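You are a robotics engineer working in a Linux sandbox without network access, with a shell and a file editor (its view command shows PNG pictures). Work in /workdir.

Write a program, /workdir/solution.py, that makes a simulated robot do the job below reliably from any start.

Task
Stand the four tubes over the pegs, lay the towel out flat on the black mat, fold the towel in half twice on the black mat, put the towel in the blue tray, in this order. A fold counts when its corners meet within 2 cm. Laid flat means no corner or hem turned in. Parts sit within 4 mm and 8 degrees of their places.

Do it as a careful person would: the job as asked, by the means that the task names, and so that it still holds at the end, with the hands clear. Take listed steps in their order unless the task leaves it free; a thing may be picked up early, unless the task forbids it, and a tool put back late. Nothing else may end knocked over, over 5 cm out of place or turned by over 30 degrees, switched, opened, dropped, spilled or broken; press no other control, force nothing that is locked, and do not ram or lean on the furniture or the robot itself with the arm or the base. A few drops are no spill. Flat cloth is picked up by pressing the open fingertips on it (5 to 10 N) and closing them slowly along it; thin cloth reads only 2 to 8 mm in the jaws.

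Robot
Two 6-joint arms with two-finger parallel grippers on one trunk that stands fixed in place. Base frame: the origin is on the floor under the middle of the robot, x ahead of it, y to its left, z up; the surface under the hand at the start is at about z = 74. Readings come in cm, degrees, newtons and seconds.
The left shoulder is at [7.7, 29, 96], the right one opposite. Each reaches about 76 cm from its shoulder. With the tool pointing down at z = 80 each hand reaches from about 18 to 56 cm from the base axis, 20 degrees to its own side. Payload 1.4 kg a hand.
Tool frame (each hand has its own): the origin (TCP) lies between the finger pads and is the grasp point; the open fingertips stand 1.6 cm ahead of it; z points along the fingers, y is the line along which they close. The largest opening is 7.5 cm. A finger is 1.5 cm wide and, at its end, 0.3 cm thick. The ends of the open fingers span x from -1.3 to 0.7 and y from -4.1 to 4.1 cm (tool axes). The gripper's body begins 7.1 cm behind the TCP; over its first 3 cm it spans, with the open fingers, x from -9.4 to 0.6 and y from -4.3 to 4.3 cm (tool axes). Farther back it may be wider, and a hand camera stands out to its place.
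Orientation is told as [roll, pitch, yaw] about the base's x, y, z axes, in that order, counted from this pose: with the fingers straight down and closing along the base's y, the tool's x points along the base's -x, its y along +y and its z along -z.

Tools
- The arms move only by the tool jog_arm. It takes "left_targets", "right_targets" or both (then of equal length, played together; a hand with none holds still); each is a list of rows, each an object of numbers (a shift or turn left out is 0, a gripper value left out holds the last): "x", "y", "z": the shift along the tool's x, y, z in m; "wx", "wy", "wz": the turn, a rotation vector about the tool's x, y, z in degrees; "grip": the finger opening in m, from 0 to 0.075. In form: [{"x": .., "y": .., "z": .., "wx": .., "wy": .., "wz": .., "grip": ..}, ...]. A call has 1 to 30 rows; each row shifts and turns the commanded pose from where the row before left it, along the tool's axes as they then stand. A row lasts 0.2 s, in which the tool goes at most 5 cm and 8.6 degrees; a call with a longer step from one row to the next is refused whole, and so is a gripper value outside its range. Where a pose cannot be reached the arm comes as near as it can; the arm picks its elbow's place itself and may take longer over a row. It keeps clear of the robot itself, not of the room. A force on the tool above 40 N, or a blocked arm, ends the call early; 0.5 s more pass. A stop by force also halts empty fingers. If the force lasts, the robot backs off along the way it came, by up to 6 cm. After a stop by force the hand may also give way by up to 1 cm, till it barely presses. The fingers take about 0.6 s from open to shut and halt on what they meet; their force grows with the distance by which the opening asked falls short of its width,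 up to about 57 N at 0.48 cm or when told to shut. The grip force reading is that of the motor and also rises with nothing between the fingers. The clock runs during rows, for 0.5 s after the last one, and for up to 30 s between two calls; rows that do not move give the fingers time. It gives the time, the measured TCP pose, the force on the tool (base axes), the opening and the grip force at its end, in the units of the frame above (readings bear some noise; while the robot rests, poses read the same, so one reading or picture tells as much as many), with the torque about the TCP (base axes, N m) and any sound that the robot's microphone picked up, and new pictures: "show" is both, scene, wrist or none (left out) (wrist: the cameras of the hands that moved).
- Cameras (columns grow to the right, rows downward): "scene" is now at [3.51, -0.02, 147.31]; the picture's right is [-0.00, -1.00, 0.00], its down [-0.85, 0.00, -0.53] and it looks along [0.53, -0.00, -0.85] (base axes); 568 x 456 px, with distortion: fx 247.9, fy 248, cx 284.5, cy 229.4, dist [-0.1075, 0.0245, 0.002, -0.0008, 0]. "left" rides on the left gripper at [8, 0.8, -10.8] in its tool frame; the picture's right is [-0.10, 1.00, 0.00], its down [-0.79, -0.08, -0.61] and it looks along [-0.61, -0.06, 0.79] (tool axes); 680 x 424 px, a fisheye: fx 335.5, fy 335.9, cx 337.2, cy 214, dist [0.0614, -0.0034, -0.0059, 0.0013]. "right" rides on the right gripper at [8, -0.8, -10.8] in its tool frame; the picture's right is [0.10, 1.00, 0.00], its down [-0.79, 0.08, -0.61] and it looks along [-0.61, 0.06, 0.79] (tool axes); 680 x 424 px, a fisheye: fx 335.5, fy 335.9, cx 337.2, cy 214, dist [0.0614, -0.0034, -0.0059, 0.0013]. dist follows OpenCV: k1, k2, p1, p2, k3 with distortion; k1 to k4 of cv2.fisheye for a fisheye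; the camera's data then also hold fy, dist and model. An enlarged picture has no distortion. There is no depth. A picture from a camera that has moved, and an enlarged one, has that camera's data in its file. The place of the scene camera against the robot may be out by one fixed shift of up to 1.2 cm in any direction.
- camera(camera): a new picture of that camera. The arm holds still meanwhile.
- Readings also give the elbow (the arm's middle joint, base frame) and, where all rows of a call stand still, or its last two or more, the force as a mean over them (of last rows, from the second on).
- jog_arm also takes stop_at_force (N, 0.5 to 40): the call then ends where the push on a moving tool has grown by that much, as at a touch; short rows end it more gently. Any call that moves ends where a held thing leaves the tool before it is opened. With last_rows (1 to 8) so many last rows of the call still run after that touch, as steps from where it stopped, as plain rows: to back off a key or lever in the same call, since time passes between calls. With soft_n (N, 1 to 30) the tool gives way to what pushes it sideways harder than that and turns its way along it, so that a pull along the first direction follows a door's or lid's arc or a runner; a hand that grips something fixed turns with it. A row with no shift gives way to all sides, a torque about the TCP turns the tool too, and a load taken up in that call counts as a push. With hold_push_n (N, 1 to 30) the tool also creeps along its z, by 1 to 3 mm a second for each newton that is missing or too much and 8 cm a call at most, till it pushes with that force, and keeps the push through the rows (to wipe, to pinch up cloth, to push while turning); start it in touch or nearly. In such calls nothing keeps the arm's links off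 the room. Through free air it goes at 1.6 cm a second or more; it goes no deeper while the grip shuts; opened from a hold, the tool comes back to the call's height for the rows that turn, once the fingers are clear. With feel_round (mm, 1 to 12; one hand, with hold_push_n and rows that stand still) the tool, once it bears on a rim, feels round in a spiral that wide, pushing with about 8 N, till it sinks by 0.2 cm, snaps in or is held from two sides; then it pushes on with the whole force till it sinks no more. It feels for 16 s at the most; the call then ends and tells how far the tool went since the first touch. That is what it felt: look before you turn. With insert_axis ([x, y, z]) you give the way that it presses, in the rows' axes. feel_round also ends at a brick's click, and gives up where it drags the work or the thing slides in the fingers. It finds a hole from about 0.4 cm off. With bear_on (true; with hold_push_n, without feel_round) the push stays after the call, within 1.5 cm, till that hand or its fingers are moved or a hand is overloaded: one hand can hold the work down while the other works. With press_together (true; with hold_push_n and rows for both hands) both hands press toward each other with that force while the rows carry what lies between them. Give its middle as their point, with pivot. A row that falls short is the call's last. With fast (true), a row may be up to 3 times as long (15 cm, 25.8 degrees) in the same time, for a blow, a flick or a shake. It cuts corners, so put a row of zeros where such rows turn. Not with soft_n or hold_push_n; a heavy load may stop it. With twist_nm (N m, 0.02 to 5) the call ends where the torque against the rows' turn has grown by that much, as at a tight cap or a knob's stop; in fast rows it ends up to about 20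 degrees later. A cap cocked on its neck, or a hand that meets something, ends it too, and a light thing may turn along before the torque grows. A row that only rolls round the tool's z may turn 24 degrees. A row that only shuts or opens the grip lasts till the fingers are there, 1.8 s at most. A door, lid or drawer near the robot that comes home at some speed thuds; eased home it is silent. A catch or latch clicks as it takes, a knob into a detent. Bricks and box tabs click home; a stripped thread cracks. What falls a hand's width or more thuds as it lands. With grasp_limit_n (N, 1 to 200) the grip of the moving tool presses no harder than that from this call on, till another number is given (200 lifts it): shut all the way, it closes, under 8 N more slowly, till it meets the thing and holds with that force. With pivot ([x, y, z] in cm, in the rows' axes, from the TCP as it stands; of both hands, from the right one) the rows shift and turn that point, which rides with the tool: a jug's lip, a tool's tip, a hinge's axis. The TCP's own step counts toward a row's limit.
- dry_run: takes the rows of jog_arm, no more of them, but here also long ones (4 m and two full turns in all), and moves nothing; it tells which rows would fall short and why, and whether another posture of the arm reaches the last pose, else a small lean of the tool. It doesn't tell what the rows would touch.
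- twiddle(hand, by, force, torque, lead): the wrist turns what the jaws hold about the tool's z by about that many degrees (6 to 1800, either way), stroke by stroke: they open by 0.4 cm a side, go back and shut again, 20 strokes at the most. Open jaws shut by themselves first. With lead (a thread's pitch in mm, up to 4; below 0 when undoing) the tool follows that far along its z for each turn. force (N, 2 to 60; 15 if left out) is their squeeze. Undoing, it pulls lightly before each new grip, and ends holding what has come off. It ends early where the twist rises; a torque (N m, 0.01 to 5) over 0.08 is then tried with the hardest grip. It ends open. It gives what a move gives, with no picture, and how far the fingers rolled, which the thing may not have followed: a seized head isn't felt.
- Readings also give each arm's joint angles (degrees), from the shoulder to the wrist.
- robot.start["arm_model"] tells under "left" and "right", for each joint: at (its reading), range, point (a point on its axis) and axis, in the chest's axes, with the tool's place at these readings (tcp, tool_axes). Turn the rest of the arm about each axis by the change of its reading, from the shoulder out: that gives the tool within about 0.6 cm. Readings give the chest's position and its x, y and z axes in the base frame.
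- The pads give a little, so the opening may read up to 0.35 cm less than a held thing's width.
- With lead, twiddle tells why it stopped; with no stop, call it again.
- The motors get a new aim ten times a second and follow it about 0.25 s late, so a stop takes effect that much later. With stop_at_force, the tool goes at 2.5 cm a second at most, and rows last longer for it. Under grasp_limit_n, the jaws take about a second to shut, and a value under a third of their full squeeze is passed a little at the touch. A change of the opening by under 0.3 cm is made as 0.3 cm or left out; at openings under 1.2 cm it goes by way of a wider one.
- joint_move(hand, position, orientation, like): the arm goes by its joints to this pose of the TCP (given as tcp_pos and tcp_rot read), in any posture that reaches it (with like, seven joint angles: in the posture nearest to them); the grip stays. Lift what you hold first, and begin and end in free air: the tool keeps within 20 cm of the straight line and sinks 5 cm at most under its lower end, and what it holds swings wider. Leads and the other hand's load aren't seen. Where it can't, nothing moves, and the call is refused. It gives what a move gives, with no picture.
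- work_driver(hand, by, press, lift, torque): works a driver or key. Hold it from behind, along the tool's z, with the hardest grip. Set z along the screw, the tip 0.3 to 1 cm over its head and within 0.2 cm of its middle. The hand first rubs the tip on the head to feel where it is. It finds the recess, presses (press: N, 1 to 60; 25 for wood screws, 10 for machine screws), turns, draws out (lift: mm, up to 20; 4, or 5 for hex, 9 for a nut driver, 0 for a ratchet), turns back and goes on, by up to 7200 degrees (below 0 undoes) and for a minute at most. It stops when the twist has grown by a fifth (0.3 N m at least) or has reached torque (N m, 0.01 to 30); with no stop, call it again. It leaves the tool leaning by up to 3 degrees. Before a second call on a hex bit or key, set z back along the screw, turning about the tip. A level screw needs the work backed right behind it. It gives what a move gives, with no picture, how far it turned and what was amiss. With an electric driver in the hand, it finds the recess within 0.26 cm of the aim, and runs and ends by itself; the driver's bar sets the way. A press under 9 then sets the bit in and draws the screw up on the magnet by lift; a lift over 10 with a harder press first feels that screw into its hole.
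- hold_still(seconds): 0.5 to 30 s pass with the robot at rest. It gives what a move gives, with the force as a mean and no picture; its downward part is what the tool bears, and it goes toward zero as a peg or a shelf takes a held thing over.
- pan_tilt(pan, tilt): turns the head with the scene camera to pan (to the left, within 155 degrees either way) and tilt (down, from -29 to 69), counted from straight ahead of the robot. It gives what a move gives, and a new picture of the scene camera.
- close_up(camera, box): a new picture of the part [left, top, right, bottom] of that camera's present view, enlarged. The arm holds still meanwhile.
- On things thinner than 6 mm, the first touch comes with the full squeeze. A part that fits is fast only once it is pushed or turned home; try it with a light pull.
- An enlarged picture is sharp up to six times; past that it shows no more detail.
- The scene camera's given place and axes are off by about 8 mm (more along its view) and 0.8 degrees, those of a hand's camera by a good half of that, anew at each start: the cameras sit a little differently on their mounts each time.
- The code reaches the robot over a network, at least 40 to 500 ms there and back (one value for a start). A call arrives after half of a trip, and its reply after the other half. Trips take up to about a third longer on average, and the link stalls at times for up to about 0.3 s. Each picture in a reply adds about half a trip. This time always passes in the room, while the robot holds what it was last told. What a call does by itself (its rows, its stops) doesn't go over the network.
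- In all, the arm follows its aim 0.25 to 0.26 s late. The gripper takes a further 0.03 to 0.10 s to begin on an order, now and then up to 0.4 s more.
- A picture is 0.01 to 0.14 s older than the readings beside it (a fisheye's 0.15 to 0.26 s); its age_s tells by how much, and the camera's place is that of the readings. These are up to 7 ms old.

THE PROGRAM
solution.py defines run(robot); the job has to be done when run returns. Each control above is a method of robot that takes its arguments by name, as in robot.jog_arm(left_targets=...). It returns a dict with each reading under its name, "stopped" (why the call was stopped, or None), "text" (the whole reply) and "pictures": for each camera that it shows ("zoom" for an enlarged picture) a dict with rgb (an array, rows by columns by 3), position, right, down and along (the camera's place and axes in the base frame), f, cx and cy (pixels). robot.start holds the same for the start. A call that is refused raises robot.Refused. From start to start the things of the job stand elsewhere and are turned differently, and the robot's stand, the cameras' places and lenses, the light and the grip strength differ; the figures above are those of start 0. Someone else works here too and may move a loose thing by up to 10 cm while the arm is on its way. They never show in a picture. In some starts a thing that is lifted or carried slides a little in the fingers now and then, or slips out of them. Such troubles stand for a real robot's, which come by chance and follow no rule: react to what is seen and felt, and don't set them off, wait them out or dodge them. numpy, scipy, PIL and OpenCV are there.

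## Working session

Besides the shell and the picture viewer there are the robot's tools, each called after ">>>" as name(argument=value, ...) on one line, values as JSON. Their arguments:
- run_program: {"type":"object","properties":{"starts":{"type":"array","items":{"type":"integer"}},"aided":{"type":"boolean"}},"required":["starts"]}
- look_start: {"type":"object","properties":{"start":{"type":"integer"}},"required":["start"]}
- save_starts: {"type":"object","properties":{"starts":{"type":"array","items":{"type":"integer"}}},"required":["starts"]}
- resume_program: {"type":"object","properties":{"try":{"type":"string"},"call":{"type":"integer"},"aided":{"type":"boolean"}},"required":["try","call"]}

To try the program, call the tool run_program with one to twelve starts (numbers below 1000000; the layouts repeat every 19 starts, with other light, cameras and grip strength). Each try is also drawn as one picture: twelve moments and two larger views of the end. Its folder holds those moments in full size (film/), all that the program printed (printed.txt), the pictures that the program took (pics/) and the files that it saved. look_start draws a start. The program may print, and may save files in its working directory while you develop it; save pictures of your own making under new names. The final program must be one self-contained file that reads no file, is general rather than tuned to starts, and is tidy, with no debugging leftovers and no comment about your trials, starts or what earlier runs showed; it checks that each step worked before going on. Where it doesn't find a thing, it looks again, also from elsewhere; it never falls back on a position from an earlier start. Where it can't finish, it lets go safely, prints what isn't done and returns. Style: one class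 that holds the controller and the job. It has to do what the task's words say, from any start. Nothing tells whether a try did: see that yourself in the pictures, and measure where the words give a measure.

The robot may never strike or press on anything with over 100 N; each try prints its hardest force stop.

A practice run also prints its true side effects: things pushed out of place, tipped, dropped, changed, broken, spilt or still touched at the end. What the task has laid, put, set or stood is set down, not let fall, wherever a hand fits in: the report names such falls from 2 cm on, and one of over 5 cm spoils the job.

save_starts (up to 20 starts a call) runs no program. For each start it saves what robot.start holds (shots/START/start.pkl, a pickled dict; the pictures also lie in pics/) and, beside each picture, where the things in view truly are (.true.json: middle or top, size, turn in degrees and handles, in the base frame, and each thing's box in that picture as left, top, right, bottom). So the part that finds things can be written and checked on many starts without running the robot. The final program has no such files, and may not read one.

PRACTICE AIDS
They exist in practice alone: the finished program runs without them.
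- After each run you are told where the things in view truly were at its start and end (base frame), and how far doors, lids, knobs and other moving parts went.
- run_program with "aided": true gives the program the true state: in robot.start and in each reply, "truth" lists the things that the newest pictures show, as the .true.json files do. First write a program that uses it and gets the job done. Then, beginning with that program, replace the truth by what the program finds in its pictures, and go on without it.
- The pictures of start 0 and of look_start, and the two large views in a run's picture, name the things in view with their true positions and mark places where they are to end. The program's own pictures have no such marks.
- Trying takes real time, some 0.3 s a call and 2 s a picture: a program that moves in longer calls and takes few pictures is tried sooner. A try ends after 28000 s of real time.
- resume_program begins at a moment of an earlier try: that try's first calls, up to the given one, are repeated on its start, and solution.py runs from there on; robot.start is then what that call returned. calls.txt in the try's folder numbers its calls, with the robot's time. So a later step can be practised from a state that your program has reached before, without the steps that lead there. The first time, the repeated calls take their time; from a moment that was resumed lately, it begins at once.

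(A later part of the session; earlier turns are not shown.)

```bash
cd /workdir; cat src/i_fold.py; cat dev/mixin.py; cat dev/bench3.py; cat dev/build.sh; cat dev/sub.py
```

```text
    # ----------------------------------------------------------- folding the towel

    def fold_over(self, holds, ways, arch, tilt):
        """Lead the held edges over their ways (hand: start and end), tilting the fingers back that far."""
        paths = {}
        for hand, (start, end) in ways.items():
            way = end - start
            paths[hand] = [(start + part * way + max(height * self.length(way), 1.4) * UP,
                            self.turn(tilted * tilt * np.cross(UP, self.unit(way))) @ holds[hand]["frame"])
                           for part, height, tilted in arch]
        self.lead_tips(paths, step=2)
        if not all(map(self.holding, holds)):
            raise Blocked("the towel slipped out of the fingers")

    def release(self, *hands):
        self.settle(*hands)
        self.grip(dict.fromkeys(hands, 3))
        self.rise(*hands)
        self.tabs.clear()

    def fold_first(self, towel):
        """Fold the far edge onto the near one, with a hand at each corner; gives where its corners belong."""
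        near, far, margins = towel["corners"][:2], towel["corners"][2:], towel["margins"]
        toward, along = self.unit((near - far).sum(0)), self.unit(far[1] - far[0])
        holds = {hand: self.hold(hand, corner + 1.5 * SIDE[hand] * along, toward, 2.7, 0.9, offs=[0]) for hand, corner in zip(HANDS, far)}
        self.gather(holds)
        starts = np.array([[*self.tip(hand)[:2], MAT_Z] for hand in HANDS])
        if not self.lift(holds, 1) or not all(0.11 < self.now[hand + "_width"] < 1 for hand in HANDS):
            self.let_go(dict.fromkeys(HANDS, -toward))
            return None
        aside = (starts - far).mean(0) @ along + self.P["bias"]
        for arch in (ARCH[:3], ARCH[3:]):
            plan = self.see_towel()
            for corner, sides in zip(near, CORNERS):
                tip, seen = self.top_corner(plan, SIDES[sides], margins[sides])
                if seen > 0.5 and self.length(tip - corner) < 3:
                    corner[:] = tip
            self.mark("base", near=near)
            along = self.unit(near[1] - near[0])
            away = np.cross(UP, along)
            ends = near.mean(0) + np.outer(aside + self.length(starts[0] - starts[1]) * np.array([-0.5, 0.5]), along)
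            ends += np.outer(np.add(self.P["targets"], self.P["short"]), away)
            self.fold_over(holds, dict(zip(HANDS, zip(starts, ends))), arch, 15)
        self.release(*HANDS)
        targets = near + np.outer(self.P["targets"], away) + self.P["bias"] * along
        self.smooth_corners(dict(zip(HANDS, targets)), 0.2)
        return targets

    def true_first(self, towel, targets):
        """Shift the corners of the upper layer till they are seen where they belong; False if that fails."""
        for tries in range(3):
            plan = self.see_towel()
            tips = np.array([self.top_corner(plan, SIDES[[0, side]], towel["margins"][[1, side]])[0] for side in (2, 3)])
            off = tips - targets
            self.mark(f"fold1{tries or ''}", TL=tips[0], TR=tips[1], off=off, area=plan["area"])
            if not (np.all(np.abs(off) < [4, 1.5, 1]) and abs(plan["area"] / AREA - 0.52) < 0.04):
                return False
            shifts = {hand: (tip + [3.5, -2.5 * SIDE[hand], 0.2], -far / 0.7 * AHEAD)
                      for hand, tip, far in zip(HANDS, tips, off[:, 0]) if abs(far) > 0.45}
            if not shifts or tries == 2:
                return np.abs(off[:, 0]).max() < 1.2
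            self.drag(shifts)

    def fold_second(self, left, right):
        """Fold the left end onto the right one, given the near corners of both, and stroke it flat."""
        along = self.unit(right - left)
        away = np.cross(UP, along)
        holds = {"left": self.hold("left", left + 6.4 * away, along, 3.5, 0.8, 3, offs=[0])}
        self.gather(holds)
        start = np.r_[self.tip("left")[:2], MAT_Z]
        if not self.lift(holds, 0.8):
            self.let_go({"left": -along}, low=0.8)
            return False
        end = right + (start - left) @ away * away - self.P["extra"] * along - 0.15 * AHEAD
        self.fold_over(holds, {"left": (start, end)}, PEEL, 0)
        self.release("left")
        self.smooth({"left": (right + 6.4 * away - 5.5 * along + 0.4 * UP, along)}, 7.4, 4, 7)
        for out in self.unit([2 * along - away, along - 1.5 * away])[:self.P["strokes"]]:
            self.smooth({"left": (right - 4.8 * out + 0.5 * UP, out)}, 6.0, 3.5, 5)
        self.park("left")
        return True

    def true_second(self, towel):
        """Shift the uppermost corner till it is seen over the lowest one; gives the plan view, or None if that fails."""
        target = towel["corners"][1] - 0.2 * LEFT
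        for tries in range(4):
            plan = self.see_towel(MAT_Z + 0.7)
            tip, seen = self.top_corner(plan, SIDES[[0, 3]], towel["margins"][[0, 2]])
            off = self.length(tip - target)
            self.mark(f"fold2{tries or ''}", T=tip, seen=seen, off=tip - target, area=plan["area"])
            if not (off < 4 and seen > 0.5 and abs(plan["area"] / AREA - 0.26) < 0.04):
                return None
            if off < 0.5 + 0.15 * tries:
                return plan
            if tries < 3:
                self.drag({"left": (tip + [2.5, 2.5, 0.6], (target - tip) * min(1.4, 2.5 / off))})
        return None

    # ------------------------------------------------------ the towel into the tray

    def draw_into_tray(self, plan, left, right):
        """Pinch the folded towel in the middle of its last fold, and draw it over the rim into the tray.

        left and right are where its near corners lay before that fold.  Gives the tray, or None if the fingers missed.
        """
        def over(way):
            return [middle + far * along + height * UP for far, height in way]

        middle, along = self.find_tray()
        inward = self.unit(right - left)
        points = plan["grid"][plan["cloth"]]
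        points = points[np.abs((points - right) @ np.cross(UP, inward) - self.P["across"]) < 1]
        edge = points.mean(0) + ((points - points.mean(0)) @ inward).min() * inward
        hold = self.hold("left", edge, inward, 1.6, 0.6, self.P["dip"], offs=[0], via=over(RIM_WAY))
        self.gather({"left": hold}, 4)
        if not self.lift({"left": hold}):
            self.let_go({"left": -inward}, low=1.2)
            return None
        frame = self.about(2, self.heading(along) - self.heading(-inward)) @ hold["plain"]
        self.lead_tips({"left": [(self.tip("left") - 3 * inward + 2 * UP, hold["frame"]), (over(RIM_WAY)[0], frame)]}, step=2)
        self.call("hold_still", seconds=0.5)
        middle, along = self.fit_tray(self.look("left")) or (middle, along)
        self.mark("held")
        frame = self.about(2, self.heading(along) - self.heading(-inward)) @ hold["plain"]
        self.lead_tips({"left": [(tip, frame) for tip in over(RIM_WAY)]}, step=2)
        self.release("left")
        return middle, along


import pickle, time, sys, os
np.set_printoptions(precision=2, suppress=True, linewidth=200)
class Dev(Job):
    def __init__(self, robot):
        super().__init__(robot); self.calls = 0; self.t0 = time.time(); self.logf = open('log.txt', 'w'); self.tag = ''
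        os.makedirs('v', exist_ok=True)
    def log(self, *a):
        print(f"[{self.calls} t={self.now.get('t')} rt={time.time()-self.t0:.0f}]", *a, file=self.logf, flush=True)
    def call(self, tool, **kw):
        r = super().call(tool, **kw); self.calls += 1
        known = ('left_', 'right_', 'chest', 'head pan', 'left joints', 'right joints')
        odd = {k: v for k, v in r.items() if not k.startswith(known) and k not in ('t', 'text', 'pictures', 'truth', 'taken', 'stops so far') and v}
        if odd: self.log('ODD', tool, odd)
        return r
    def look(self, camera, box=None):
        v = super().look(camera, box)
        d = {k: x for k, x in v.items() if k != 'rgb'}; d['truth'] = self.now.get('truth'); d['mat'] = self.mat; d['gain'] = self.gains[camera]
        d['hands'] = {h: self.pose(h) for h in HANDS}; d['widths'] = {h: self.now.get(h + '_width') for h in HANDS}
        name = f'v/{self.calls:04d}_{camera}' + ('' if box is None else '_z')
        pickle.dump(d, open(name + '.pkl', 'wb')); cv2.imwrite(name + '.png', np.round(v['rgb'] / d['gain'])[:, :, ::-1].astype(np.uint8)); self.last = v['name'] = name
        return v
    def say(self, h, tag=''):
        p, R = self.pose(h); g, G = self.aim(h)
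        self.log(tag, h, 'tip', self.tip(h), 'err', p - g, 'z', R[:, 2], 'x', R[:, 0], 'F', np.array(self.now[h + '_contact_force']), 'w', self.now[h + '_width'], 'g', self.now[h + '_gripper_force'])
    def save(self, name):
        d = {k: v for k, v in self.__dict__.items() if k not in ('robot', 'logf', 't0', 'nudges')}
        pickle.dump(d, open(f'state_{name}.pkl', 'wb')); self.log('SAVED', name)
    def restore(self, run, name):
        self.__dict__.update(pickle.load(open(f'/workdir/runs/{run}/state_{name}.pkl', 'rb')))
        self.now.update(self.robot.start)
        if isinstance(self.obstacles, dict): self.obstacles = list(self.obstacles.values())
    def truth(self, name):
        return [t for t in (self.now.get('truth') or []) if t['name'] == name]
    def cal(self, p):
        T = np.array(self.mat_true)
        return (np.asarray(p, float) - T) @ self.turn([0, 0, self.mat[2]]).T + [self.mat[0], self.mat[1], MAT_Z]
    def corners_true(self):
        t = self.truth('towel')
        if self.truth('black mat'): self.mat_true = self.truth('black mat')[0]['top']
        return (self.cal(t[0]['own_corners']), t[0]['lies_open']) if t else (None, None)
    def note(self, tag):
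        c, o = self.corners_true()
        self.log('shot', self.last, tag, '[[]]' if c is None else c.round(1).tolist(), o or 0, None if c is None else np.linalg.norm(c - np.roll(c, -1, 0), axis=1))
    def shot(self, pts, tag):
        v = self.close_look(self.overview, pts); self.note(tag); return v
    def hang(self):
        w = super().hang(); self.log('MARK hung', w); return w
    def trail(self, hand):
        self.log('TRAIL', hand, self.now[hand + '_width']); super().trail(hand)
    def put_down(self):
        self.log('BLOCKED', sys.exc_info()[1]); super().put_down()
    def see_towel(self, z=MAT_Z + 0.3, tag=None):
        plan = super().see_towel(z); self.note(tag or self.tag or 'see')
        self.log('corners', round(plan['area']), [(c['tip'][:2].round(1).tolist(), round(c['doubt'], 1), round(c['missing'], 1)) for c in plan['corners']])
        return plan
    def lift(self, holds, *a):
        ok = super().lift(holds, *a)
        for h in holds: self.say(h, f'PINCH {ok} room {holds[h]["room"]:.1f} at {holds[h]["tip"]}')
        return ok
    @property
    def no(self): return int(os.getcwd().split('start')[-1])
    @property
    def run_no(self): return int(os.getcwd().split('/')[-1][:3])
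    def true_scene(self):
        self.look('scene'); self.corners_true(); self.see_tubes()
    def see_tubes(self):
        b = super().see_tubes(); self.log('BENCH', b['covered'], len(b['pegs']), [t[:2].round(1).tolist() for t in b['tubes']]); return b
    def move_tube(self, hand, tube, peg, height, A, B):
        self.log('PLAN', tube, peg, height, 'lean', round(np.degrees(np.arcsin(-A[2, 0]))), 'heads', [round(float(self.heading(F[:, 1]) - 90)) for F in (A, B)], 'rooms', self.room(hand, (tube + height * UP, A)).round(1), self.room(hand, (peg + height * UP, B)).round(1))
        super().move_tube(hand, tube, peg, height, A, B)
    def review_tube(self, hand, view):
        a = self.tube; super().review_tube(hand, view); self.log('REVIEW', a[0], self.tube[0] - a[0], self.tube[1] - a[1], 'foot', self.held_tube(hand)[0], 'err', self.pose(hand)[0] - self.aim(hand)[0])
    def fit_peg(self, view, foot, *a):
        g = super().fit_peg(view, foot, *a)
        if a: self.log('PEG', g if g is None else g - foot)
        return g
    def fit_tube(self, view, foot, axis=UP, doubt=(1, 1, .01, .01, .01)):
        g = super().fit_tube(view, foot, axis, doubt)
        if doubt[2] == 0.5: self.log('TUBE', g and (g[0] - foot, g[2]))
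        return g
def run(robot):
    j = Dev(robot)
    try: main(j)
    except Exception as e:
        import traceback; j.log('CRASH', traceback.format_exc()); print('CRASH', repr(e)[:80])
import json
def layers(j):
    C=j.corners_true()[0]
    return None if C is None or not hasattr(j,'order') else C[j.order][[1,3,2,0]]
def R(x): return None if x is None else np.round(np.nan_to_num(x,nan=99),2).tolist()
def rec(j,tag,**kw):
    L=layers(j); j.log('REC',json.dumps(dict(tag=tag,round=j.round,P=j.P,pic=j.last,L=R(L),**{k:R(v) for k,v in kw.items()})))
Dev.mark=rec
def trace(j,hand,*a): j.__dict__.setdefault('traces',{}).setdefault(hand,[]).append(a)
Dev.trace=trace
_sl=Dev.slide
def slide(j,holds,*a):
    j.traces={}
    try: _sl(j,holds,*a)
    finally:
        for h,t in j.traces.items():
            t=np.array(t); j.log('SLIDE',j.tag,sys._getframe(1).f_code.co_name,h,holds[h]['tip'].round(1),'short',t[:,0].round(1),'z',t[:,1].round(1),'touch',t[0,2].round(2),'press',t[-1,3].round(1),'end',round(j.tip(h)[2]-MAT_Z,2),'elbow',round(j.joints(h)[2]))
Dev.slide=slide
class TimeUp(Exception): pass
_la=Dev.lay_anew
def lay_anew(j,*a):
    if j.now['t']>ABORT: raise TimeUp()
    j.log('DRIFT',round(float(j.drift),2)); return _la(j,*a)
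Dev.lay_anew=lay_anew
def see_tray(j,tray,m,tag):
    j.sweep({'left':(j.parked('left')[0]+[0,4,10],j.parked('left')[1])})
    v=j.shot(tray[0]+np.array([[13,15,0],[-13,-15,0],[13,-15,0],[-13,15,0]]),'tray')
    plan=j.towel_plan(v,tray[0],(13,15),TRAY_FLOOR+0.7,GREY); tt=j.truth('tray')
    tip,seen=j.top_corner(plan,np.array([np.cross(UP,tray[1]),-tray[1]]),m[[0,2]])
    rec(j,tag,p=tray[0],yaw=j.heading(tray[1]),area=plan['area'],T=tip,seen=seen,true=np.r_[j.cal(tt[0]['top']),0] if tt else None); return tip
def folds(j,t):
    F,m=t['corners'],t['margins']; T=j.corners_true()[0]; j.order=np.linalg.norm(F[:,None]-T,axis=2).argmin(1)
    rec(j,'flat',F=F,m=m,missing=t['missing']); j.towel=t; j.save(f'flat{j.round}')
    j.tag='fold1'; targets=j.fold_first(t)
    if targets is None: j.log('MISS fold1'); return False
    if not j.true_first(t,targets): j.log('BAD fold1'); return True
    j.save(f'fold1{j.round}'); j.tag='fold2'
    if not j.fold_second(F[0],F[1]): j.log('MISS fold2'); return True
    plan=j.true_second(t)
    if plan is None: j.log('BAD fold2')
    j.pat({'left':(F[1]+[0.2,0,0],j.unit(-AHEAD-LEFT))}); j.park('left')
    plan=j.see_towel(MAT_Z+0.7); tip,seen=j.top_corner(plan,SIDES[[0,3]],m[[0,2]]); rec(j,'pat',T=tip,seen=seen,off=tip-F[1]+0.2*LEFT,area=plan['area'])
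    if not 180<plan['area']<270: return True
    j.plan=plan; j.save(f'fold2{j.round}'); del j.plan
    j.tag='tray'; tray=j.draw_into_tray(plan,F[0],F[1])
    if tray is None:
        j.log('MISS tray'); plan=j.see_towel(MAT_Z+0.7); rec(j,'missed'); tray=j.draw_into_tray(plan,F[0],F[1])
        if tray is None: j.log('MISS tray'); return True
    tip=see_tray(j,tray,m,'tray'); j.tray=tray; j.save(f'tray{j.round}'); L=layers(j)
    if L is not None and np.isfinite(tip).all():
        off=(L[3]-L[:3].mean(0))*[1,1,0]
        if 1<j.length(off)<4:
            j.drag({'left':(tip+[2.5,2.5,0.7],-1.4*off)}); see_tray(j,tray,m,'tray2')
    j.park('left'); return True
def bench(j):
    j.P=params(j.no); j.round=0; j.calibrate(); j.look('scene'); j.corners_true(); j.save('cal')
    j.stand_tubes(); j.save('tubes'); anew=False
    while j.now['t']<UNTIL:
        j.P=params(j.no+5*j.round)
        try: j.tag='see'; anew=folds(j,j.spread_towel(anew))
        except Blocked: j.put_down(); anew=True
        except TimeUp: break
        j.round+=1
UNTIL=1080; ABORT=1330
def params(n): return dict(bias=0.1,short=(2.1,2.9),targets=(-0.7,0.4),extra=(3.5,4.0)[n%2],strokes=(1,2)[n//2%2],dip=(19,25)[(n+n//2)%2],across=(6.4,7.2)[n//4%2])
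main=bench
#!/bin/bash
# usage: build.sh experiment.py ...
cd /workdir; cat src/*.py dev/mixin.py "$@" > solution.py; python3 -m py_compile solution.py; rm -rf __pycache__; python3 -m pyflakes solution.py 2>/dev/null | grep -i undefined
def sub(f,a,b):
    s=open(f).read(); assert s.count(a)==1,(f,a,s.count(a)); open(f,'w').write(s.replace(a,b))
def method(f,name,new):
    s=open(f).read(); a=s.index(f'    def {name}(')
    if s[:a].endswith('    @staticmethod\n'): a-=len('    @staticmethod\n')
    import re
    m=re.search(r'\n\n    (def |@|# ---)',s[a+20:]); b=len(s) if not m else a+20+m.start()+2
    open(f,'w').write(s[:a]+new.strip('\n')+('\n\n' if new.strip() else '')+s[b:])
```

```bash
cd /workdir; ls runs | tail -14; grep -h "SLIDE fold2 smooth" runs/147*/log.txt | cut -d' ' -f4- | head -40; echo; grep -h "SLIDE fold1 smooth right" runs/147*/log.txt | cut -d' ' -f4- | head -20; cat dev/r3.py | head -60
```

```text
145_start144
146_start144
147_start156
147_start157
147_start158
147_start159
147_start160
147_start161
147_start162
147_start163
147_start164
147_start165
147_start166
147_start167
SLIDE fold2 smooth left [ 37.6 -11.8  74.7] short [-0.2 -0.1 -0.1  0.   0.1  0.1  0.3] z [-0.2 -0.2 -0.2 -0.2 -0.1 -0.1 -0.1] touch -0.17 press 7.0 end 0.64 elbow 30
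SLIDE fold2 smooth left [ 33.2 -13.   74.8] short [-0.   0.1  0.1  0.2  0.1 -0.3] z [-0.3 -0.2 -0.2 -0.2 -0.3 -0.3] touch -0.25 press 5.0 end 0.47 elbow 47
SLIDE fold2 smooth left [ 34.2 -11.8  74.7] short [-0.2 -0.1  0.1  0.2  0.1 -0.1  0.1] z [-0.1 -0.1 -0.   0.  -0.   0.1  0.1] touch -0.15 press 7.2 end 1.04 elbow 30
SLIDE fold2 smooth left [ 29.8 -12.8  74.8] short [ 0.1  0.3  0.3 -0.2 -0.2 -0.1] z [ 0.  -0.   0.   0.   0.1  0. ] touch -0.06 press 5.0 end 0.97 elbow 30
SLIDE fold2 smooth left [ 38.  -11.4  74.7] short [-0.3 -0.2  0.1  0.2  0.3  0.3  0.2] z [-0.2 -0.3 -0.2 -0.3 -0.3 -0.3 -0.2] touch -0.26 press 7.0 end 0.64 elbow 36
SLIDE fold2 smooth left [ 33.6 -12.5  74.8] short [ 0.1  0.2  0.1 -0.2  0.   0.1] z [-0.3 -0.2 -0.2 -0.2 -0.2 -0.2] touch -0.23 press 5.0 end 0.5 elbow 52
SLIDE fold2 smooth left [ 35.3 -14.1  74.8] short [-0.2 -0.   0.1  0.1  0.2  0.2] z [-0.2 -0.2 -0.2 -0.2 -0.2 -0.2] touch -0.21 press 5.0 end 0.58 elbow 69
SLIDE fold2 smooth left [35.7 -8.7 74.7] short [-0.1 -0.   0.2  0.3  0.2 -0.2 -0.1] z [-0.3 -0.3 -0.4 -0.4 -0.4 -0.3 -0.3] touch -0.4 press 7.0 end 0.45 elbow 30
SLIDE fold2 smooth left [31.3 -9.9 74.8] short [-0.  -0.3 -0.1  0.1  0.3  0. ] z [-0.2 -0.2 -0.2 -0.3 -0.2 -0.3] touch -0.28 press 5.0 end 0.61 elbow 42
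SLIDE fold2 smooth left [ 33.  -11.4  74.8] short [-0.2  0.   0.4  0.4 -0.4 -0.3] z [-0.4 -0.3 -0.3 -0.4 -0.3 -0.3] touch -0.35 press 5.0 end 0.37 elbow 58
SLIDE fold2 smooth left [ 36.2 -11.   74.7] short [-0.3 -0.2 -0.1 -0.1  0.  -0.   0.2] z [ 0.  -0.1 -0.   0.  -0.  -0.   0. ] touch -0.1 press 7.0 end 0.8 elbow 25
SLIDE fold2 smooth left [ 31.8 -12.3  74.8] short [-0.1  0.  -0.  -0.   0.1  0.2] z [ 0.  0.  0.  0. -0. -0.] touch -0.02 press 5.0 end 0.8 elbow 47
SLIDE fold2 smooth left [ 34.8 -12.   74.7] short [-0.2 -0.2 -0.1 -0.   0.1  0.1  0.2] z [-0.  -0.  -0.  -0.  -0.  -0.1  0. ] touch -0.01 press 7.0 end 0.75 elbow 28
SLIDE fold2 smooth left [ 30.4 -12.9  74.8] short [-0.1  0.1  0.3  0.   0.   0. ] z [-0.   0.  -0.  -0.  -0.1 -0.1] touch -0.04 press 5.0 end 0.66 elbow 51
SLIDE fold2 smooth left [35.8 -7.9 74.7] short [-0.3 -0.2 -0.1  0.1  0.3  0.2  0.1] z [-0.1 -0.1 -0.2 -0.2 -0.2 -0.2 -0.2] touch -0.31 press 7.0 end 0.7 elbow 31
SLIDE fold2 smooth left [31.4 -9.1 74.8] short [ 0.   0.   0.1 -0.5 -0.2  0.1] z [-0.2 -0.1 -0.2 -0.1 -0.1 -0.2] touch -0.15 press 5.0 end 0.7 elbow 45
SLIDE fold2 smooth left [34.3 -8.6 74.7] short [-0.2 -0.1 -0.   0.1  0.3  0.3  0.2] z [-0.1 -0.1 -0.2 -0.2 -0.2 -0.2 -0.3] touch -0.28 press 7.0 end 0.73 elbow 46
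SLIDE fold2 smooth left [29.8 -9.5 74.8] short [ 0.   0.1  0.3  0.1 -0.  -0.1] z [-0.2 -0.2 -0.2 -0.2 -0.2 -0.1] touch -0.25 press 5.0 end 0.67 elbow 53
SLIDE fold2 smooth left [ 31.5 -11.2  74.8] short [-0.2 -0.   0.1  0.2  0.3  0. ] z [-0.2 -0.1 -0.1 -0.1 -0.2 -0.1] touch -0.18 press 5.0 end 0.62 elbow 65
SLIDE fold2 smooth left [35.7 -8.1 74.7] short [-0.2 -0.1 -0.   0.   0.2  0.2  0.2] z [-0.2 -0.2 -0.2 -0.2 -0.2 -0.3 -0.3] touch -0.26 press 7.0 end 0.62 elbow 42
SLIDE fold2 smooth left [31.2 -9.  74.8] short [-0.2  0.2  0.4  0.3 -0.2 -0.2] z [-0.2 -0.2 -0.2 -0.2 -0.2 -0.2] touch -0.22 press 5.0 end 0.66 elbow 52
SLIDE fold2 smooth left [ 32.8 -10.7  74.8] short [-0.1 -0.   0.1  0.3 -0.1  0. ] z [-0.2 -0.1 -0.1 -0.1 -0.1 -0.1] touch -0.2 press 5.0 end 0.63 elbow 66
SLIDE fold2 smooth left [ 35.  -11.2  74.7] short [-0.4 -0.3 -0.1  0.2  0.4  0.5  0.4] z [ 0.1  0.   0.1 -0.1  0.  -0.1 -0.1] touch -0.02 press 7.0 end 0.87 elbow 43
SLIDE fold2 smooth left [ 30.5 -12.3  74.8] short [ 0.1  0.1  0.1 -0.2 -0.1  0.1] z [ 0.1  0.   0.   0.   0.1 -0. ] touch 0.04 press 5.0 end 0.83 elbow 58
SLIDE fold2 smooth left [ 35.3 -16.1  74.7] short [ 0.4  0.2 -0.2 -0.2 -0.2 -0.  -0. ] z [ 0.1 -0.   0.1  0.   0.1  0.   0.1] touch 0.09 press 7.0 end 1.01 elbow 27
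SLIDE fold2 smooth left [ 30.9 -17.2  74.8] short [-0.2 -0.   0.2  0.3  0.3  0.1] z [0.1 0.1 0.1 0.1 0.1 0.1] touch 0.06 press 5.0 end 0.96 elbow 60
SLIDE fold2 smooth left [35.4 -9.1 74.7] short [-0.1 -0.   0.1  0.3  0.2  0.2  0.3] z [-0.4 -0.4 -0.4 -0.4 -0.3 -0.4 -0.4] touch -0.44 press 7.0 end 0.37 elbow 29
SLIDE fold2 smooth left [ 31.  -10.1  74.8] short [ 0.   0.2  0.2 -0.1 -0.  -0. ] z [-0.4 -0.3 -0.3 -0.3 -0.3 -0.3] touch -0.4 press 5.0 end 0.46 elbow 37
SLIDE fold2 smooth left [38.5 -9.7 74.7] short [-0.3 -0.3 -0.5 -0.3  0.1  0.3  0.5] z [-0.1 -0.2 -0.1 -0.1 -0.1 -0.1 -0.1] touch -0.13 press 7.0 end 0.79 elbow 35
SLIDE fold2 smooth left [ 34.1 -11.1  74.8] short [ 0.1  0.1  0.1  0.1  0.  -0.2] z [-0.  -0.1 -0.  -0.1 -0.1 -0. ] touch -0.1 press 5.0 end 0.69 elbow 47
SLIDE fold2 smooth left [ 35.9 -12.5  74.8] short [-0.2 -0.1  0.   0.1  0.2  0.3] z [-0.1 -0.  -0.   0.  -0.1 -0. ] touch -0.05 press 5.0 end 0.7 elbow 67

SLIDE fold1 smooth right [ 34.7 -14.1  74.5] short [-0.2 -0.   0.2  0. ] z [-0.2 -0.2 -0.2 -0.3] touch -0.28 press 5.0 end 0.05 elbow 116
SLIDE fold1 smooth right [ 31.  -13.8  74.5] short [ 0.   0.1 -0.1 -0.1] z [-0.1 -0.1 -0.1 -0.1] touch -0.14 press 5.0 end 0.25 elbow 127
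SLIDE fold1 smooth right [ 35.  -13.6  74.5] short [-0.   0.1  0.1  0. ] z [-0.2 -0.2 -0.2 -0.3] touch -0.25 press 5.0 end 0.05 elbow 116
SLIDE fold1 smooth right [ 32.7 -10.9  74.5] short [-0.5 -0.2  0.1  0.3] z [-0.2 -0.2 -0.2 -0.3] touch -0.31 press 5.0 end 0.05 elbow 122
SLIDE fold1 smooth right [ 33.4 -13.4  74.5] short [-0.3 -0.3  0.1  0.2] z [-0.2 -0.2 -0.2 -0.2] touch -0.3 press 5.0 end 0.16 elbow 120
SLIDE fold1 smooth right [ 31.5 -13.9  74.5] short [-0.4 -0.2  0.   0.2] z [-0.2 -0.2 -0.2 -0.3] touch -0.31 press 5.0 end 0.02 elbow 125
SLIDE fold1 smooth right [ 32.9 -10.2  74.5] short [-0.1 -0.1  0.1 -0. ] z [-0.2 -0.2 -0.3 -0.3] touch -0.32 press 5.0 end 0.02 elbow 119
SLIDE fold1 smooth right [ 31.  -10.5  74.5] short [-0.2  0.   0.1  0.1] z [-0.1 -0.1 -0.1 -0.1] touch -0.18 press 5.0 end 0.33 elbow 123
SLIDE fold1 smooth right [ 32.4 -10.   74.5] short [0.  0.1 0.  0.1] z [-0.1 -0.1 -0.2 -0.1] touch -0.18 press 5.0 end 0.21 elbow 118
SLIDE fold1 smooth right [ 31.9 -13.4  74.5] short [ 0.1  0.2 -0.2 -0.1] z [0. 0. 0. 0.] touch -0.02 press 5.0 end 0.37 elbow 122
SLIDE fold1 smooth right [ 32.3 -18.3  74.5] short [-0.2 -0.1  0.   0.1] z [-0.2 -0.2 -0.2 -0.2] touch -0.27 press 5.0 end 0.08 elbow 128
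SLIDE fold1 smooth right [ 32.2 -11.1  74.5] short [-0. -0. -0.  0.] z [-0.2 -0.2 -0.2 -0.2] touch -0.27 press 5.0 end 0.04 elbow 120
SLIDE fold1 smooth right [ 35.8 -12.3  74.5] short [ 0.   0.2  0.1 -0.1] z [-0.2 -0.2 -0.2 -0.2] touch -0.27 press 5.0 end 0.08 elbow 115
import sys; sys.path.insert(0,'/workdir/dev')
from recs import *
RS=recs(sys.argv[1])
def pxy(L): return np.linalg.norm(L[:,None,:2]-L[:,:2],axis=2).max()
for n,d in RS:
    if 'flat' not in d: continue
    a=d['flat']; F=a['F']; P=a['P']
    print(f"== {n}",*[P.get(k) for k in ('extra','strokes','dip','across')],'near',f(F[0][:2]),f(F[1][:2]),'far',f(F[2][:2]),f(F[3][:2]),'miss',a['missing'])
    for t in ('fold1','fold11','fold12'):
        if t in d:
            b=d[t]; L=b['L']
            print(f"  {t:7}",'mv',f((L[3]-a['L'][3])[:2]),f((L[0]-a['L'][0])[:2]),'| err',f(L[2]-L[3]),f(L[1]-L[0]),'| off',f(b['off'][0][:2]),f(b['off'][1][:2]),round(b['area']))
    for t in ('release','mid','fold2','fold21','fold22','fold23','pat','missed','tray','tray2'):
        if t in d and d[t]['L'] is not None:
            b=d[t]; L=b['L']
            print(f"  {t:7}",*[f(L[i]-L[0]) for i in (1,2,3)],f'| {pxy(L):.1f} {pair(L):.1f} |',*(['L1-est',f((L[0]-F[1])[:2]),'off',f(b['off'][:2]),b['seen']] if 'off' in b else []),round(b['area']) if 'area' in b else '')
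```

```bash
cd /workdir; python3 dev/r3.py '147*' | cut -c1-220 | head -120
```

```text
== 156.0 3.5 1 19 7.2 near (31.2,16.1) (31.3,-17.0) far (56.6,15.5) (57.1,-17.8) miss [0.32 0.88 0.51 0.19]
  fold1   mv (-0.5, 0.0) ( 0.1, 0.1) | err (-0.4,-1.0, 0.6) (-0.5,-1.8, 0.8) | off (-0.2,-0.7) (-0.2,-0.5) 440
  fold2   (-0.6,-1.9, 0.7) (-0.9,-0.2, 0.8) (-4.1, 4.9,-0.3) | 7.7 7.7 | L1-est ( 0.8, 1.2) off (-0.6,-0.0) 1.55 251
  fold21  (-0.4,-1.9, 0.7) (-0.7,-0.2, 0.8) (-4.2, 4.9,-0.3) | 7.8 7.9 | L1-est ( 0.8, 1.2) off (-0.4, 0.0) 1.55 251
  pat     (-0.4,-1.9, 0.7) (-0.8,-0.2, 0.8) (-4.2, 4.9,-0.3) | 7.8 7.9 | L1-est ( 0.8, 1.2) off (-0.4, 0.0) 1.55 251
  missed  (-0.4,-1.9, 0.7) (-0.8,-0.2, 0.8) (-4.5, 4.7,-0.3) | 7.8 7.8 | 
== 157.0 4.0 1 25 7.2 near (28.2,16.7) (27.6,-16.9) far (54.0,15.3) (53.0,-18.1) miss [ 0.99  0.35  0.3  -0.27]
  fold1   mv (-0.1, 0.7) (-0.1, 0.1) | err (-1.1,-1.2, 0.0) ( 0.0,-1.0, 0.3) | off (-0.2,-0.7) (-0.2,-0.3) 453
  fold2   (-0.1,-0.9, 0.3) (-0.5, 0.3, 0.2) (-0.1, 0.3, 0.4) | 1.3 1.3 | L1-est (-0.1, 0.5) off (-0.2, 0.9) 1.0 219
  fold21  ( 0.1,-1.3, 0.1) (-0.3,-0.2, 0.2) ( 0.4,-0.5, 0.4) | 1.3 1.3 | L1-est (-0.1, 0.6) off ( 0.3, 0.3) 1.0 217
  pat     ( 0.1,-1.2, 0.2) (-0.3,-0.1, 0.2) ( 0.3,-0.4, 0.4) | 1.2 1.2 | L1-est (-0.1, 0.5) off ( 0.3, 0.2) 1.0 218
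  tray    ( 0.0,-1.2, 0.2) (-0.4,-0.2, 0.3) ( 0.1,-0.5, 0.4) | 1.2 1.2 | 219
== 158.0 3.5 2 25 7.2 near (31.6,16.6) (31.5,-16.4) far (57.4,15.3) (56.4,-17.8) miss [ 0.24  0.35  0.61 -0.43]
  fold1   mv ( 0.2, 0.1) (-0.3, 0.0) | err ( 0.2,-1.4, 0.7) ( 1.4,-1.1,-0.6) | off ( 0.5,-1.1) ( 1.1,-0.3) 448
  fold11  mv ( 0.2, 0.1) (-0.5,-0.1) | err ( 0.0,-1.5, 1.0) ( 0.0,-0.9, 0.2) | off ( 0.2,-1.1) (-0.3,-0.3) 443
  fold2   ( 0.2,-1.0, 0.2) ( 0.4,-0.7, 0.3) ( 0.1, 0.1, 0.6) | 1.1 1.2 | L1-est (-0.3,-0.1) off (-0.1, 0.3) 1.0 218
  pat     ( 0.2,-1.0, 0.2) ( 0.4,-0.6, 0.4) (-0.3, 0.9, 0.3) | 2.0 2.0 | L1-est (-0.3,-0.1) off (-0.3, 0.6) 1.0 219
  tray    ( 0.1,-0.8, 0.2) ( 0.2,-0.4, 0.4) (-0.3, 0.1, 0.5) | 1.0 1.0 | 229
== 159.0 4.0 2 19 7.2 near (29.4,19.3) (29.2,-13.9) far (54.7,18.5) (54.7,-14.5) miss [ 0.33  0.46 -0.15 -0.18]
  fold1   mv (-0.2, 0.2) (-0.2,-0.1) | err (-0.8,-0.9, 0.3) ( 0.4,-0.7, 0.8) | off (-0.1,-0.6) (-0.1,-0.3) 440
  fold2   (-0.1,-1.0, 0.3) (-0.4,-0.5, 1.0) ( 1.2, 0.8, 0.8) | 2.2 2.3 | L1-est ( 0.0,-0.1) off (-0.8, 1.1) 1.0 219
  fold21  ( 0.0,-1.1, 0.3) ( 0.0,-1.0, 0.9) ( 2.3,-0.4, 0.6) | 2.4 2.4 | L1-est ( 0.0,-0.1) off ( 0.3,-0.5) 1.0 218
  pat     ( 0.0,-1.1, 0.3) ( 0.0,-0.9, 0.9) ( 2.3,-0.3, 0.6) | 2.4 2.5 | L1-est ( 0.0,-0.1) off ( 0.2,-0.3) 1.0 218
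  tray    (-0.2,-1.3, 0.3) (-0.3,-0.8, 1.0) ( 1.5, 0.0, 0.7) | 2.1 2.2 | 223
  tray2   (-0.2,-1.3, 0.3) (-0.3,-0.8, 0.8) ( 0.8,-0.3, 0.7) | 1.4 1.5 | 216
== 159.1 3.5 1 19 7.2 near (29.4,19.5) (31.3,-13.6) far (55.0,19.8) (57.0,-13.1) miss [ 0.31  0.48 -0.32 -0.14]
== 160.0 3.5 1 19 6.4 near (28.5,16.9) (29.5,-16.3) far (54.3,17.0) (55.3,-16.4) miss [ 0.22  0.55  0.63 -0.38]
  fold1   mv ( 0.2, 0.2) ( 0.3,-0.5) | err ( 0.1,-0.7, 1.0) (-0.9, 0.2,-0.2) | off ( 0.5,-0.5) (-0.7, 0.0) 447
  fold11  mv ( 0.2, 0.3) ( 0.3,-0.5) | err ( 0.0,-0.9, 1.1) (-0.5, 0.1, 0.0) | off ( 0.3,-0.6) (-0.4, 0.1) 448
  fold2   (-0.7,-0.1, 0.1) ( 0.5,-1.4, 0.4) (-0.1, 0.3, 1.2) | 1.8 2.0 | L1-est ( 0.7,-0.2) off ( 0.2,-0.0) 1.0 228
  pat     (-0.6,-0.1, 0.0) ( 0.6,-1.4, 0.2) ( 0.0, 0.1, 1.0) | 1.8 1.8 | L1-est ( 0.6,-0.2) off ( 0.2,-0.1) 1.0 227
  tray    (-0.6,-0.5, 0.3) ( 0.7,-0.6, 0.4) (-2.9, 3.0,-0.2) | 5.1 5.1 | 233
== 160.1 4.0 1 25 7.2 near (29.0,16.2) (28.0,-16.9) far (54.6,15.0) (53.5,-18.3) miss [-0.2   0.24  0.18 -0.19]
  fold1   mv ( 1.0, 0.7) (-0.1, 0.0) | err (-0.1,-0.8, 1.4) (-0.3,-0.6, 0.2) | off (-0.0,-0.3) (-0.7,-0.0) 431
  fold11  mv ( 1.0, 0.7) ( 0.0, 0.1) | err (-0.1,-0.8, 1.4) (-0.1,-0.8, 0.1) | off (-0.0,-0.3) (-0.6,-0.0) 431
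  fold12  mv ( 1.0, 0.6) ( 0.0, 0.1) | err (-0.1,-0.8, 1.4) ( 0.0,-0.8, 0.0) | off (-0.0,-0.3) (-0.5,-0.0) 432
  fold2   (-0.2,-0.6, 0.1) ( 0.5,-1.1,-0.1) ( 0.0, 0.9, 1.2) | 2.1 2.4 | L1-est (-0.3, 0.5) off ( 0.4, 0.3) 1.73 214
  fold21  (-0.2,-0.6, 0.1) ( 0.5,-1.1,-0.1) (-0.4, 1.2, 1.2) | 2.5 2.8 | L1-est (-0.3, 0.5) off ( 0.8,-0.3) 0.82 215
  fold22  (-0.3,-0.6, 0.2) ( 0.0,-0.8, 0.2) (-1.6, 2.2, 1.1) | 3.4 3.5 | L1-est (-0.3, 0.5) off (-1.3, 1.9) 1.0 218
  fold23  (-0.1,-0.9, 0.0) ( 0.5,-1.4,-0.2) (-0.2, 0.1, 1.1) | 1.7 2.1 | L1-est (-0.3, 0.5) off (-0.2, 0.3) 1.0 220
  pat     (-0.1,-0.9, 0.0) ( 0.4,-1.3,-0.1) (-0.6, 0.7, 1.1) | 2.2 2.5 | L1-est (-0.3, 0.5) off ( 0.0, 0.1) 1.55 221
  tray    (-0.2,-0.6, 0.3) ( 0.4,-0.4, 0.3) (-0.8, 0.8, 1.2) | 1.7 1.9 | 213
  tray2   (-0.2,-0.7, 0.2) ( 0.5,-0.4, 0.3) (-0.6, 0.7, 1.3) | 1.6 1.8 | 213
== 161.0 4.0 1 25 6.4 near (29.0,20.0) (29.5,-13.2) far (54.6,19.5) (55.2,-13.4) miss [ 0.4   0.55 -0.2  -0.12]
  fold1   mv (-0.7, 0.0) (-0.2, 0.0) | err ( 0.5,-0.4, 0.1) ( 0.1,-0.7, 0.4) | off ( 0.8,-0.2) (-0.3,-0.3) 428
  fold11  mv (-0.7, 0.0) (-0.2, 0.0) | err (-0.3,-0.7, 0.0) ( 0.2,-0.7, 0.4) | off ( 0.1,-0.4) (-0.2,-0.4) 432
  fold2   ( 0.5,-1.3, 0.0) (-1.3,-0.3, 0.0) (-1.1, 0.5, 0.1) | 2.4 2.4 | L1-est (-0.1, 0.2) off (-1.0, 1.2) 1.0 240
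  fold21  ( 1.2,-2.1,-0.3) (-0.3,-1.4, 0.2) ( 0.4,-1.4, 0.4) | 2.4 2.4 | L1-est (-0.1, 0.2) off ( 0.5,-0.5) 1.0 235
  fold22  ( 1.2,-2.1,-0.2) (-0.5,-1.1, 0.4) (-0.2,-0.6, 0.5) | 2.4 2.4 | L1-est (-0.1, 0.2) off ( 0.0, 0.1) 1.0 237
  pat     ( 1.2,-2.1,-0.2) (-0.5,-1.1, 0.3) (-0.2,-0.7, 0.4) | 2.4 2.4 | L1-est (-0.1, 0.2) off (-0.0, 0.1) 1.0 237
  tray    ( 1.0,-2.1,-0.1) (-0.7,-0.9, 0.3) (-0.4,-0.7, 0.5) | 2.3 2.3 | 246
== 162.0 3.5 2 25 6.4 near (29.7,19.4) (27.6,-13.4) far (55.3,17.4) (53.0,-15.8) miss [ 0.24  0.46  0.05 -0.18]
  fold1   mv ( 0.1, 0.0) ( 0.0,-0.1) | err (-0.5,-1.1, 0.2) ( 1.2,-1.1, 0.6) | off ( 0.1,-0.7) ( 1.1,-0.8) 438
  fold11  mv ( 0.1, 0.0) ( 0.0,-0.1) | err (-0.5,-1.1, 0.1) ( 0.4,-1.0, 0.8) | off ( 0.1,-0.7) ( 0.3,-0.8) 436
  fold2   ( 0.7,-1.4, 0.7) (-0.6,-1.2, 0.6) (-0.5,-0.5, 0.6) | 1.6 1.7 | L1-est (-0.1, 0.4) off (-0.3, 0.3) 1.0 230
  pat     ( 0.7,-1.4, 0.6) (-0.6,-1.2, 0.5) (-0.6,-0.4, 0.4) | 1.6 1.7 | L1-est (-0.1, 0.4) off (-0.5, 0.3) 1.0 230
  tray    ( 0.6,-1.6, 0.6) (-0.7,-1.6, 0.5) (-1.0,-1.5, 0.4) | 1.8 1.8 | 235
  tray2   ( 0.7,-1.5, 0.5) (-0.6,-1.7, 0.4) (-0.9,-1.6, 0.3) | 1.8 1.9 | 236
== 162.1 4.0 2 19 7.2 near (29.9,20.1) (28.9,-13.1) far (55.6,18.7) (54.4,-14.5) miss [ 0.36  0.38  0.67 -0.16]
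  fold1   mv ( 1.0, 0.6) (-0.1, 0.1) | err (-0.7,-1.1, 0.8) ( 0.1,-0.7, 0.0) | off (-0.5,-0.9) (-0.1,-0.2) 449
  fold11  mv ( 0.9, 0.6) (-0.1, 0.1) | err (-0.1,-1.0, 0.9) ( 0.1,-0.7, 0.0) | off (-0.2,-0.9) (-0.1,-0.2) 447
  fold2   ( 0.2,-1.0,-0.1) (-0.4,-0.3,-0.1) (-0.8, 0.0, 0.4) | 1.4 1.5 | L1-est (-0.2, 0.4) off (-0.5, 0.3) 1.0 220
  fold21  ( 0.3,-1.0,-0.2) (-0.2,-0.6, 0.0) (-0.4,-0.3, 0.5) | 1.0 1.2 | L1-est (-0.2, 0.4) off (-0.2, 0.0) 1.0 217
  pat     ( 0.3,-1.0,-0.1) (-0.2,-0.5, 0.0) (-0.7, 0.1, 0.7) | 1.5 1.7 | L1-est (-0.2, 0.4) off (-0.4, 0.4) 1.0 219
  tray    ( 0.3,-1.2,-0.1) (-0.1,-0.6, 0.1) (-0.9, 0.3, 0.6) | 1.9 2.0 | 225
  tray2   ( 0.2,-0.6,-0.5) ( 0.1,-0.6, 0.1) (-0.5, 0.0, 0.9) | 0.9 1.7 | 216
== 163.0 4.0 2 19 6.4 near (30.3,17.6) (27.9,-16.1) far (55.8,14.8) (53.4,-18.6) miss [ 0.49  0.94  0.44 -0.37]
== 163.1 3.5 1 19 6.4 near (29.0,17.2) (28.6,-16.2) far (55.0,16.0) (53.6,-17.8) miss [-0.29  0.43  0.82 -0.04]
  fold1   mv ( 0.1, 0.1) (-0.2, 0.1) | err (-0.3,-2.5,-0.6) ( 2.2,-0.7,-0.6) | off (-0.9,-0.6) ( 1.7, 0.0) 432
  fold11  mv ( 0.1, 0.1) (-0.4, 0.1) | err ( 0.6,-2.8,-0.3) ( 0.2,-0.6,-0.1) | off ( 0.2,-0.6) (-0.5,-0.1) 442
  fold12  mv ( 0.1, 0.1) (-0.4, 0.1) | err ( 0.6,-2.8,-0.3) ( 0.5,-0.8,-0.1) | off ( 0.1,-0.6) (-0.1,-0.2) 443
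  fold2   ( 0.5,-0.9,-0.2) ( 1.7,-1.3, 0.8) (-0.6, 1.0, 0.1) | 3.2 3.3 | L1-est (-0.4, 0.5) off (-0.7,-2.7) 0.82 224
  fold21  ( 0.1, 0.4, 0.0) ( 1.4,-0.1, 0.7) (-0.8, 1.5, 1.5) | 2.7 2.8 | L1-est (-0.2, 0.6) off (-0.8,-0.5) 0.64 217
  fold22  ( 0.1,-0.1, 0.1) ( 2.3, 0.6, 0.8) (-0.5, 1.8, 0.8) | 3.1 3.1 | L1-est (-0.2, 0.6) off (-0.3, 1.8) 0.82 213
  fold23  ( 0.6,-1.6,-0.1) ( 3.1,-2.1, 0.7) ( 0.0,-0.8,-0.1) | 3.7 3.8 | L1-est (-0.3, 0.6) off ( 0.5,-0.5) 1.0 234
  pat     ( 0.6,-1.6, 0.0) ( 3.1,-2.1, 0.7) (-0.2,-0.5,-0.1) | 3.7 3.8 | L1-est (-0.3, 0.6) off ( 0.3,-0.1) 1.0 234
  tray    ( 0.4,-1.4, 0.1) ( 2.7,-1.3, 0.9) (-0.6,-0.0,-0.1) | 3.5 3.7 | 239
  tray2   ( 0.6,-1.4, 0.1) ( 2.9,-0.7, 0.9) (-0.7,-0.1,-0.1) | 3.7 3.8 | 237
== 164.0 3.5 1 19 7.2 near (29.0,12.0) (28.9,-21.3) far (54.8,11.3) (54.3,-22.0) miss [ 0.88  0.46  0.3  -0.17]
  fold1   mv (-0.6, 0.1) (-0.3,-0.2) | err (-0.4,-0.3, 1.1) (-0.5,-0.7, 0.9) | off (-0.4,-0.3) (-1.0,-0.2) 426
  fold11  mv (-0.6, 0.1) ( 0.0, 0.0) | err (-0.5,-0.6, 1.1) ( 0.1,-1.1,-0.1) | off (-0.3,-0.6) (-0.1,-0.4) 430
  fold2   (-0.0,-1.2, 0.1) (-0.5, 2.1, 1.8) ( 1.6, 7.2, 1.5) | 8.6 8.7 | L1-est (-0.0, 0.2) off ( 0.5,-0.7) 0.27 197
  pat     (-0.1,-1.2, 0.1) (-0.5, 2.8, 1.5) ( 1.6, 7.2, 1.6) | 8.6 8.7 | L1-est (-0.0, 0.2) off ( 0.7, 0.1) 1.0 197
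  tray    (-0.4,-0.9, 0.5) (-0.8, 4.1, 1.4) ( 0.7, 8.0, 1.6) | 9.0 9.0 | 213
== 165.0 4.0 1 25 7.2 near (30.3,19.1) (28.5,-13.9) far (56.0,17.6) (54.2,-15.7) miss [0.11 0.44 0.6  0.04]
  fold1   mv ( 0.0, 0.1) ( 0.2,-0.3) | err (-1.0,-1.7, 0.3) ( 0.7,-0.7, 0.6) | off (-0.3,-0.7) ( 0.4,-0.2) 443
  fold2   ( 0.5,-1.0, 0.6) (-1.0, 0.3, 0.0) (-0.9,-0.3, 1.3) | 2.0 2.1 | L1-est ( 0.3, 0.1) off (-1.0, 0.7) 1.0 238
  fold21  ( 0.7,-1.2, 0.5) (-1.0, 0.2, 0.0) (-0.3,-0.7, 1.4) | 2.2 2.3 | L1-est ( 0.3, 0.1) off (-0.3, 0.1) 1.0 236
  pat     ( 0.7,-1.2, 0.5) (-1.0, 0.2, 0.0) (-0.7,-0.5, 1.1) | 2.2 2.3 | L1-est ( 0.3, 0.1) off (-0.4, 0.3) 1.0 237
  tray    ( 0.6,-1.2, 0.6) (-1.1,-0.8, 0.8) (-0.8,-1.1, 1.0) | 1.7 1.8 | 239
== 167.0 4.0 2 19 7.2 near (30.6,17.9) (32.3,-15.2) far (55.8,19.3) (57.6,-13.6) miss [-0.11  0.37 -0.26 -0.03]
  fold1   mv (-0.1, 0.1) (-0.1,-0.1) | err (-1.6, 0.0, 0.7) ( 0.2, 0.4, 0.2) | off (-0.6, 0.1) (-0.5, 0.4) 424
  fold11  mv (-0.1, 0.1) (-0.1,-0.1) | err (-1.1, 0.1, 0.9) ( 0.5, 0.5, 0.3) | off (-0.2, 0.2) (-0.2, 0.4) 425
  fold2   ( 0.4, 0.3, 0.2) ( 0.7,-2.6, 0.0) ( 0.4, 1.1, 1.2) | 3.7 3.9 | L1-est (-0.2,-0.0) off ( 1.0,-2.0) 1.0 229
  fold21  (-0.4, 1.4, 0.2) (-0.8,-1.0, 0.1) (-0.7, 2.5, 1.6) | 3.5 3.8 | L1-est (-0.2,-0.0) off (-0.2,-0.7) 1.0 227
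  fold22  (-0.4, 1.5, 0.2) (-0.9,-0.2, 0.2) (-0.4, 2.7, 1.7) | 2.9 3.3 | L1-est (-0.2,-0.1) off (-0.3,-1.7) 0.27 224
  pat     (-0.4, 1.5, 0.2) (-1.2,-0.3, 0.2) (-0.5, 2.6, 1.6) | 3.0 3.3 | L1-est (-0.2,-0.1) off (-0.2, 0.1) 0.82 226
  tray    (-0.5, 1.4, 0.1) (-0.2,-1.0, 0.2) (-1.0, 2.2, 1.4) | 3.3 3.5 | 239
  tray2   (-0.3, 1.0, 0.1) (-0.2,-0.5, 0.0) (-1.0, 1.7, 1.6) | 2.3 2.8 | 235
```

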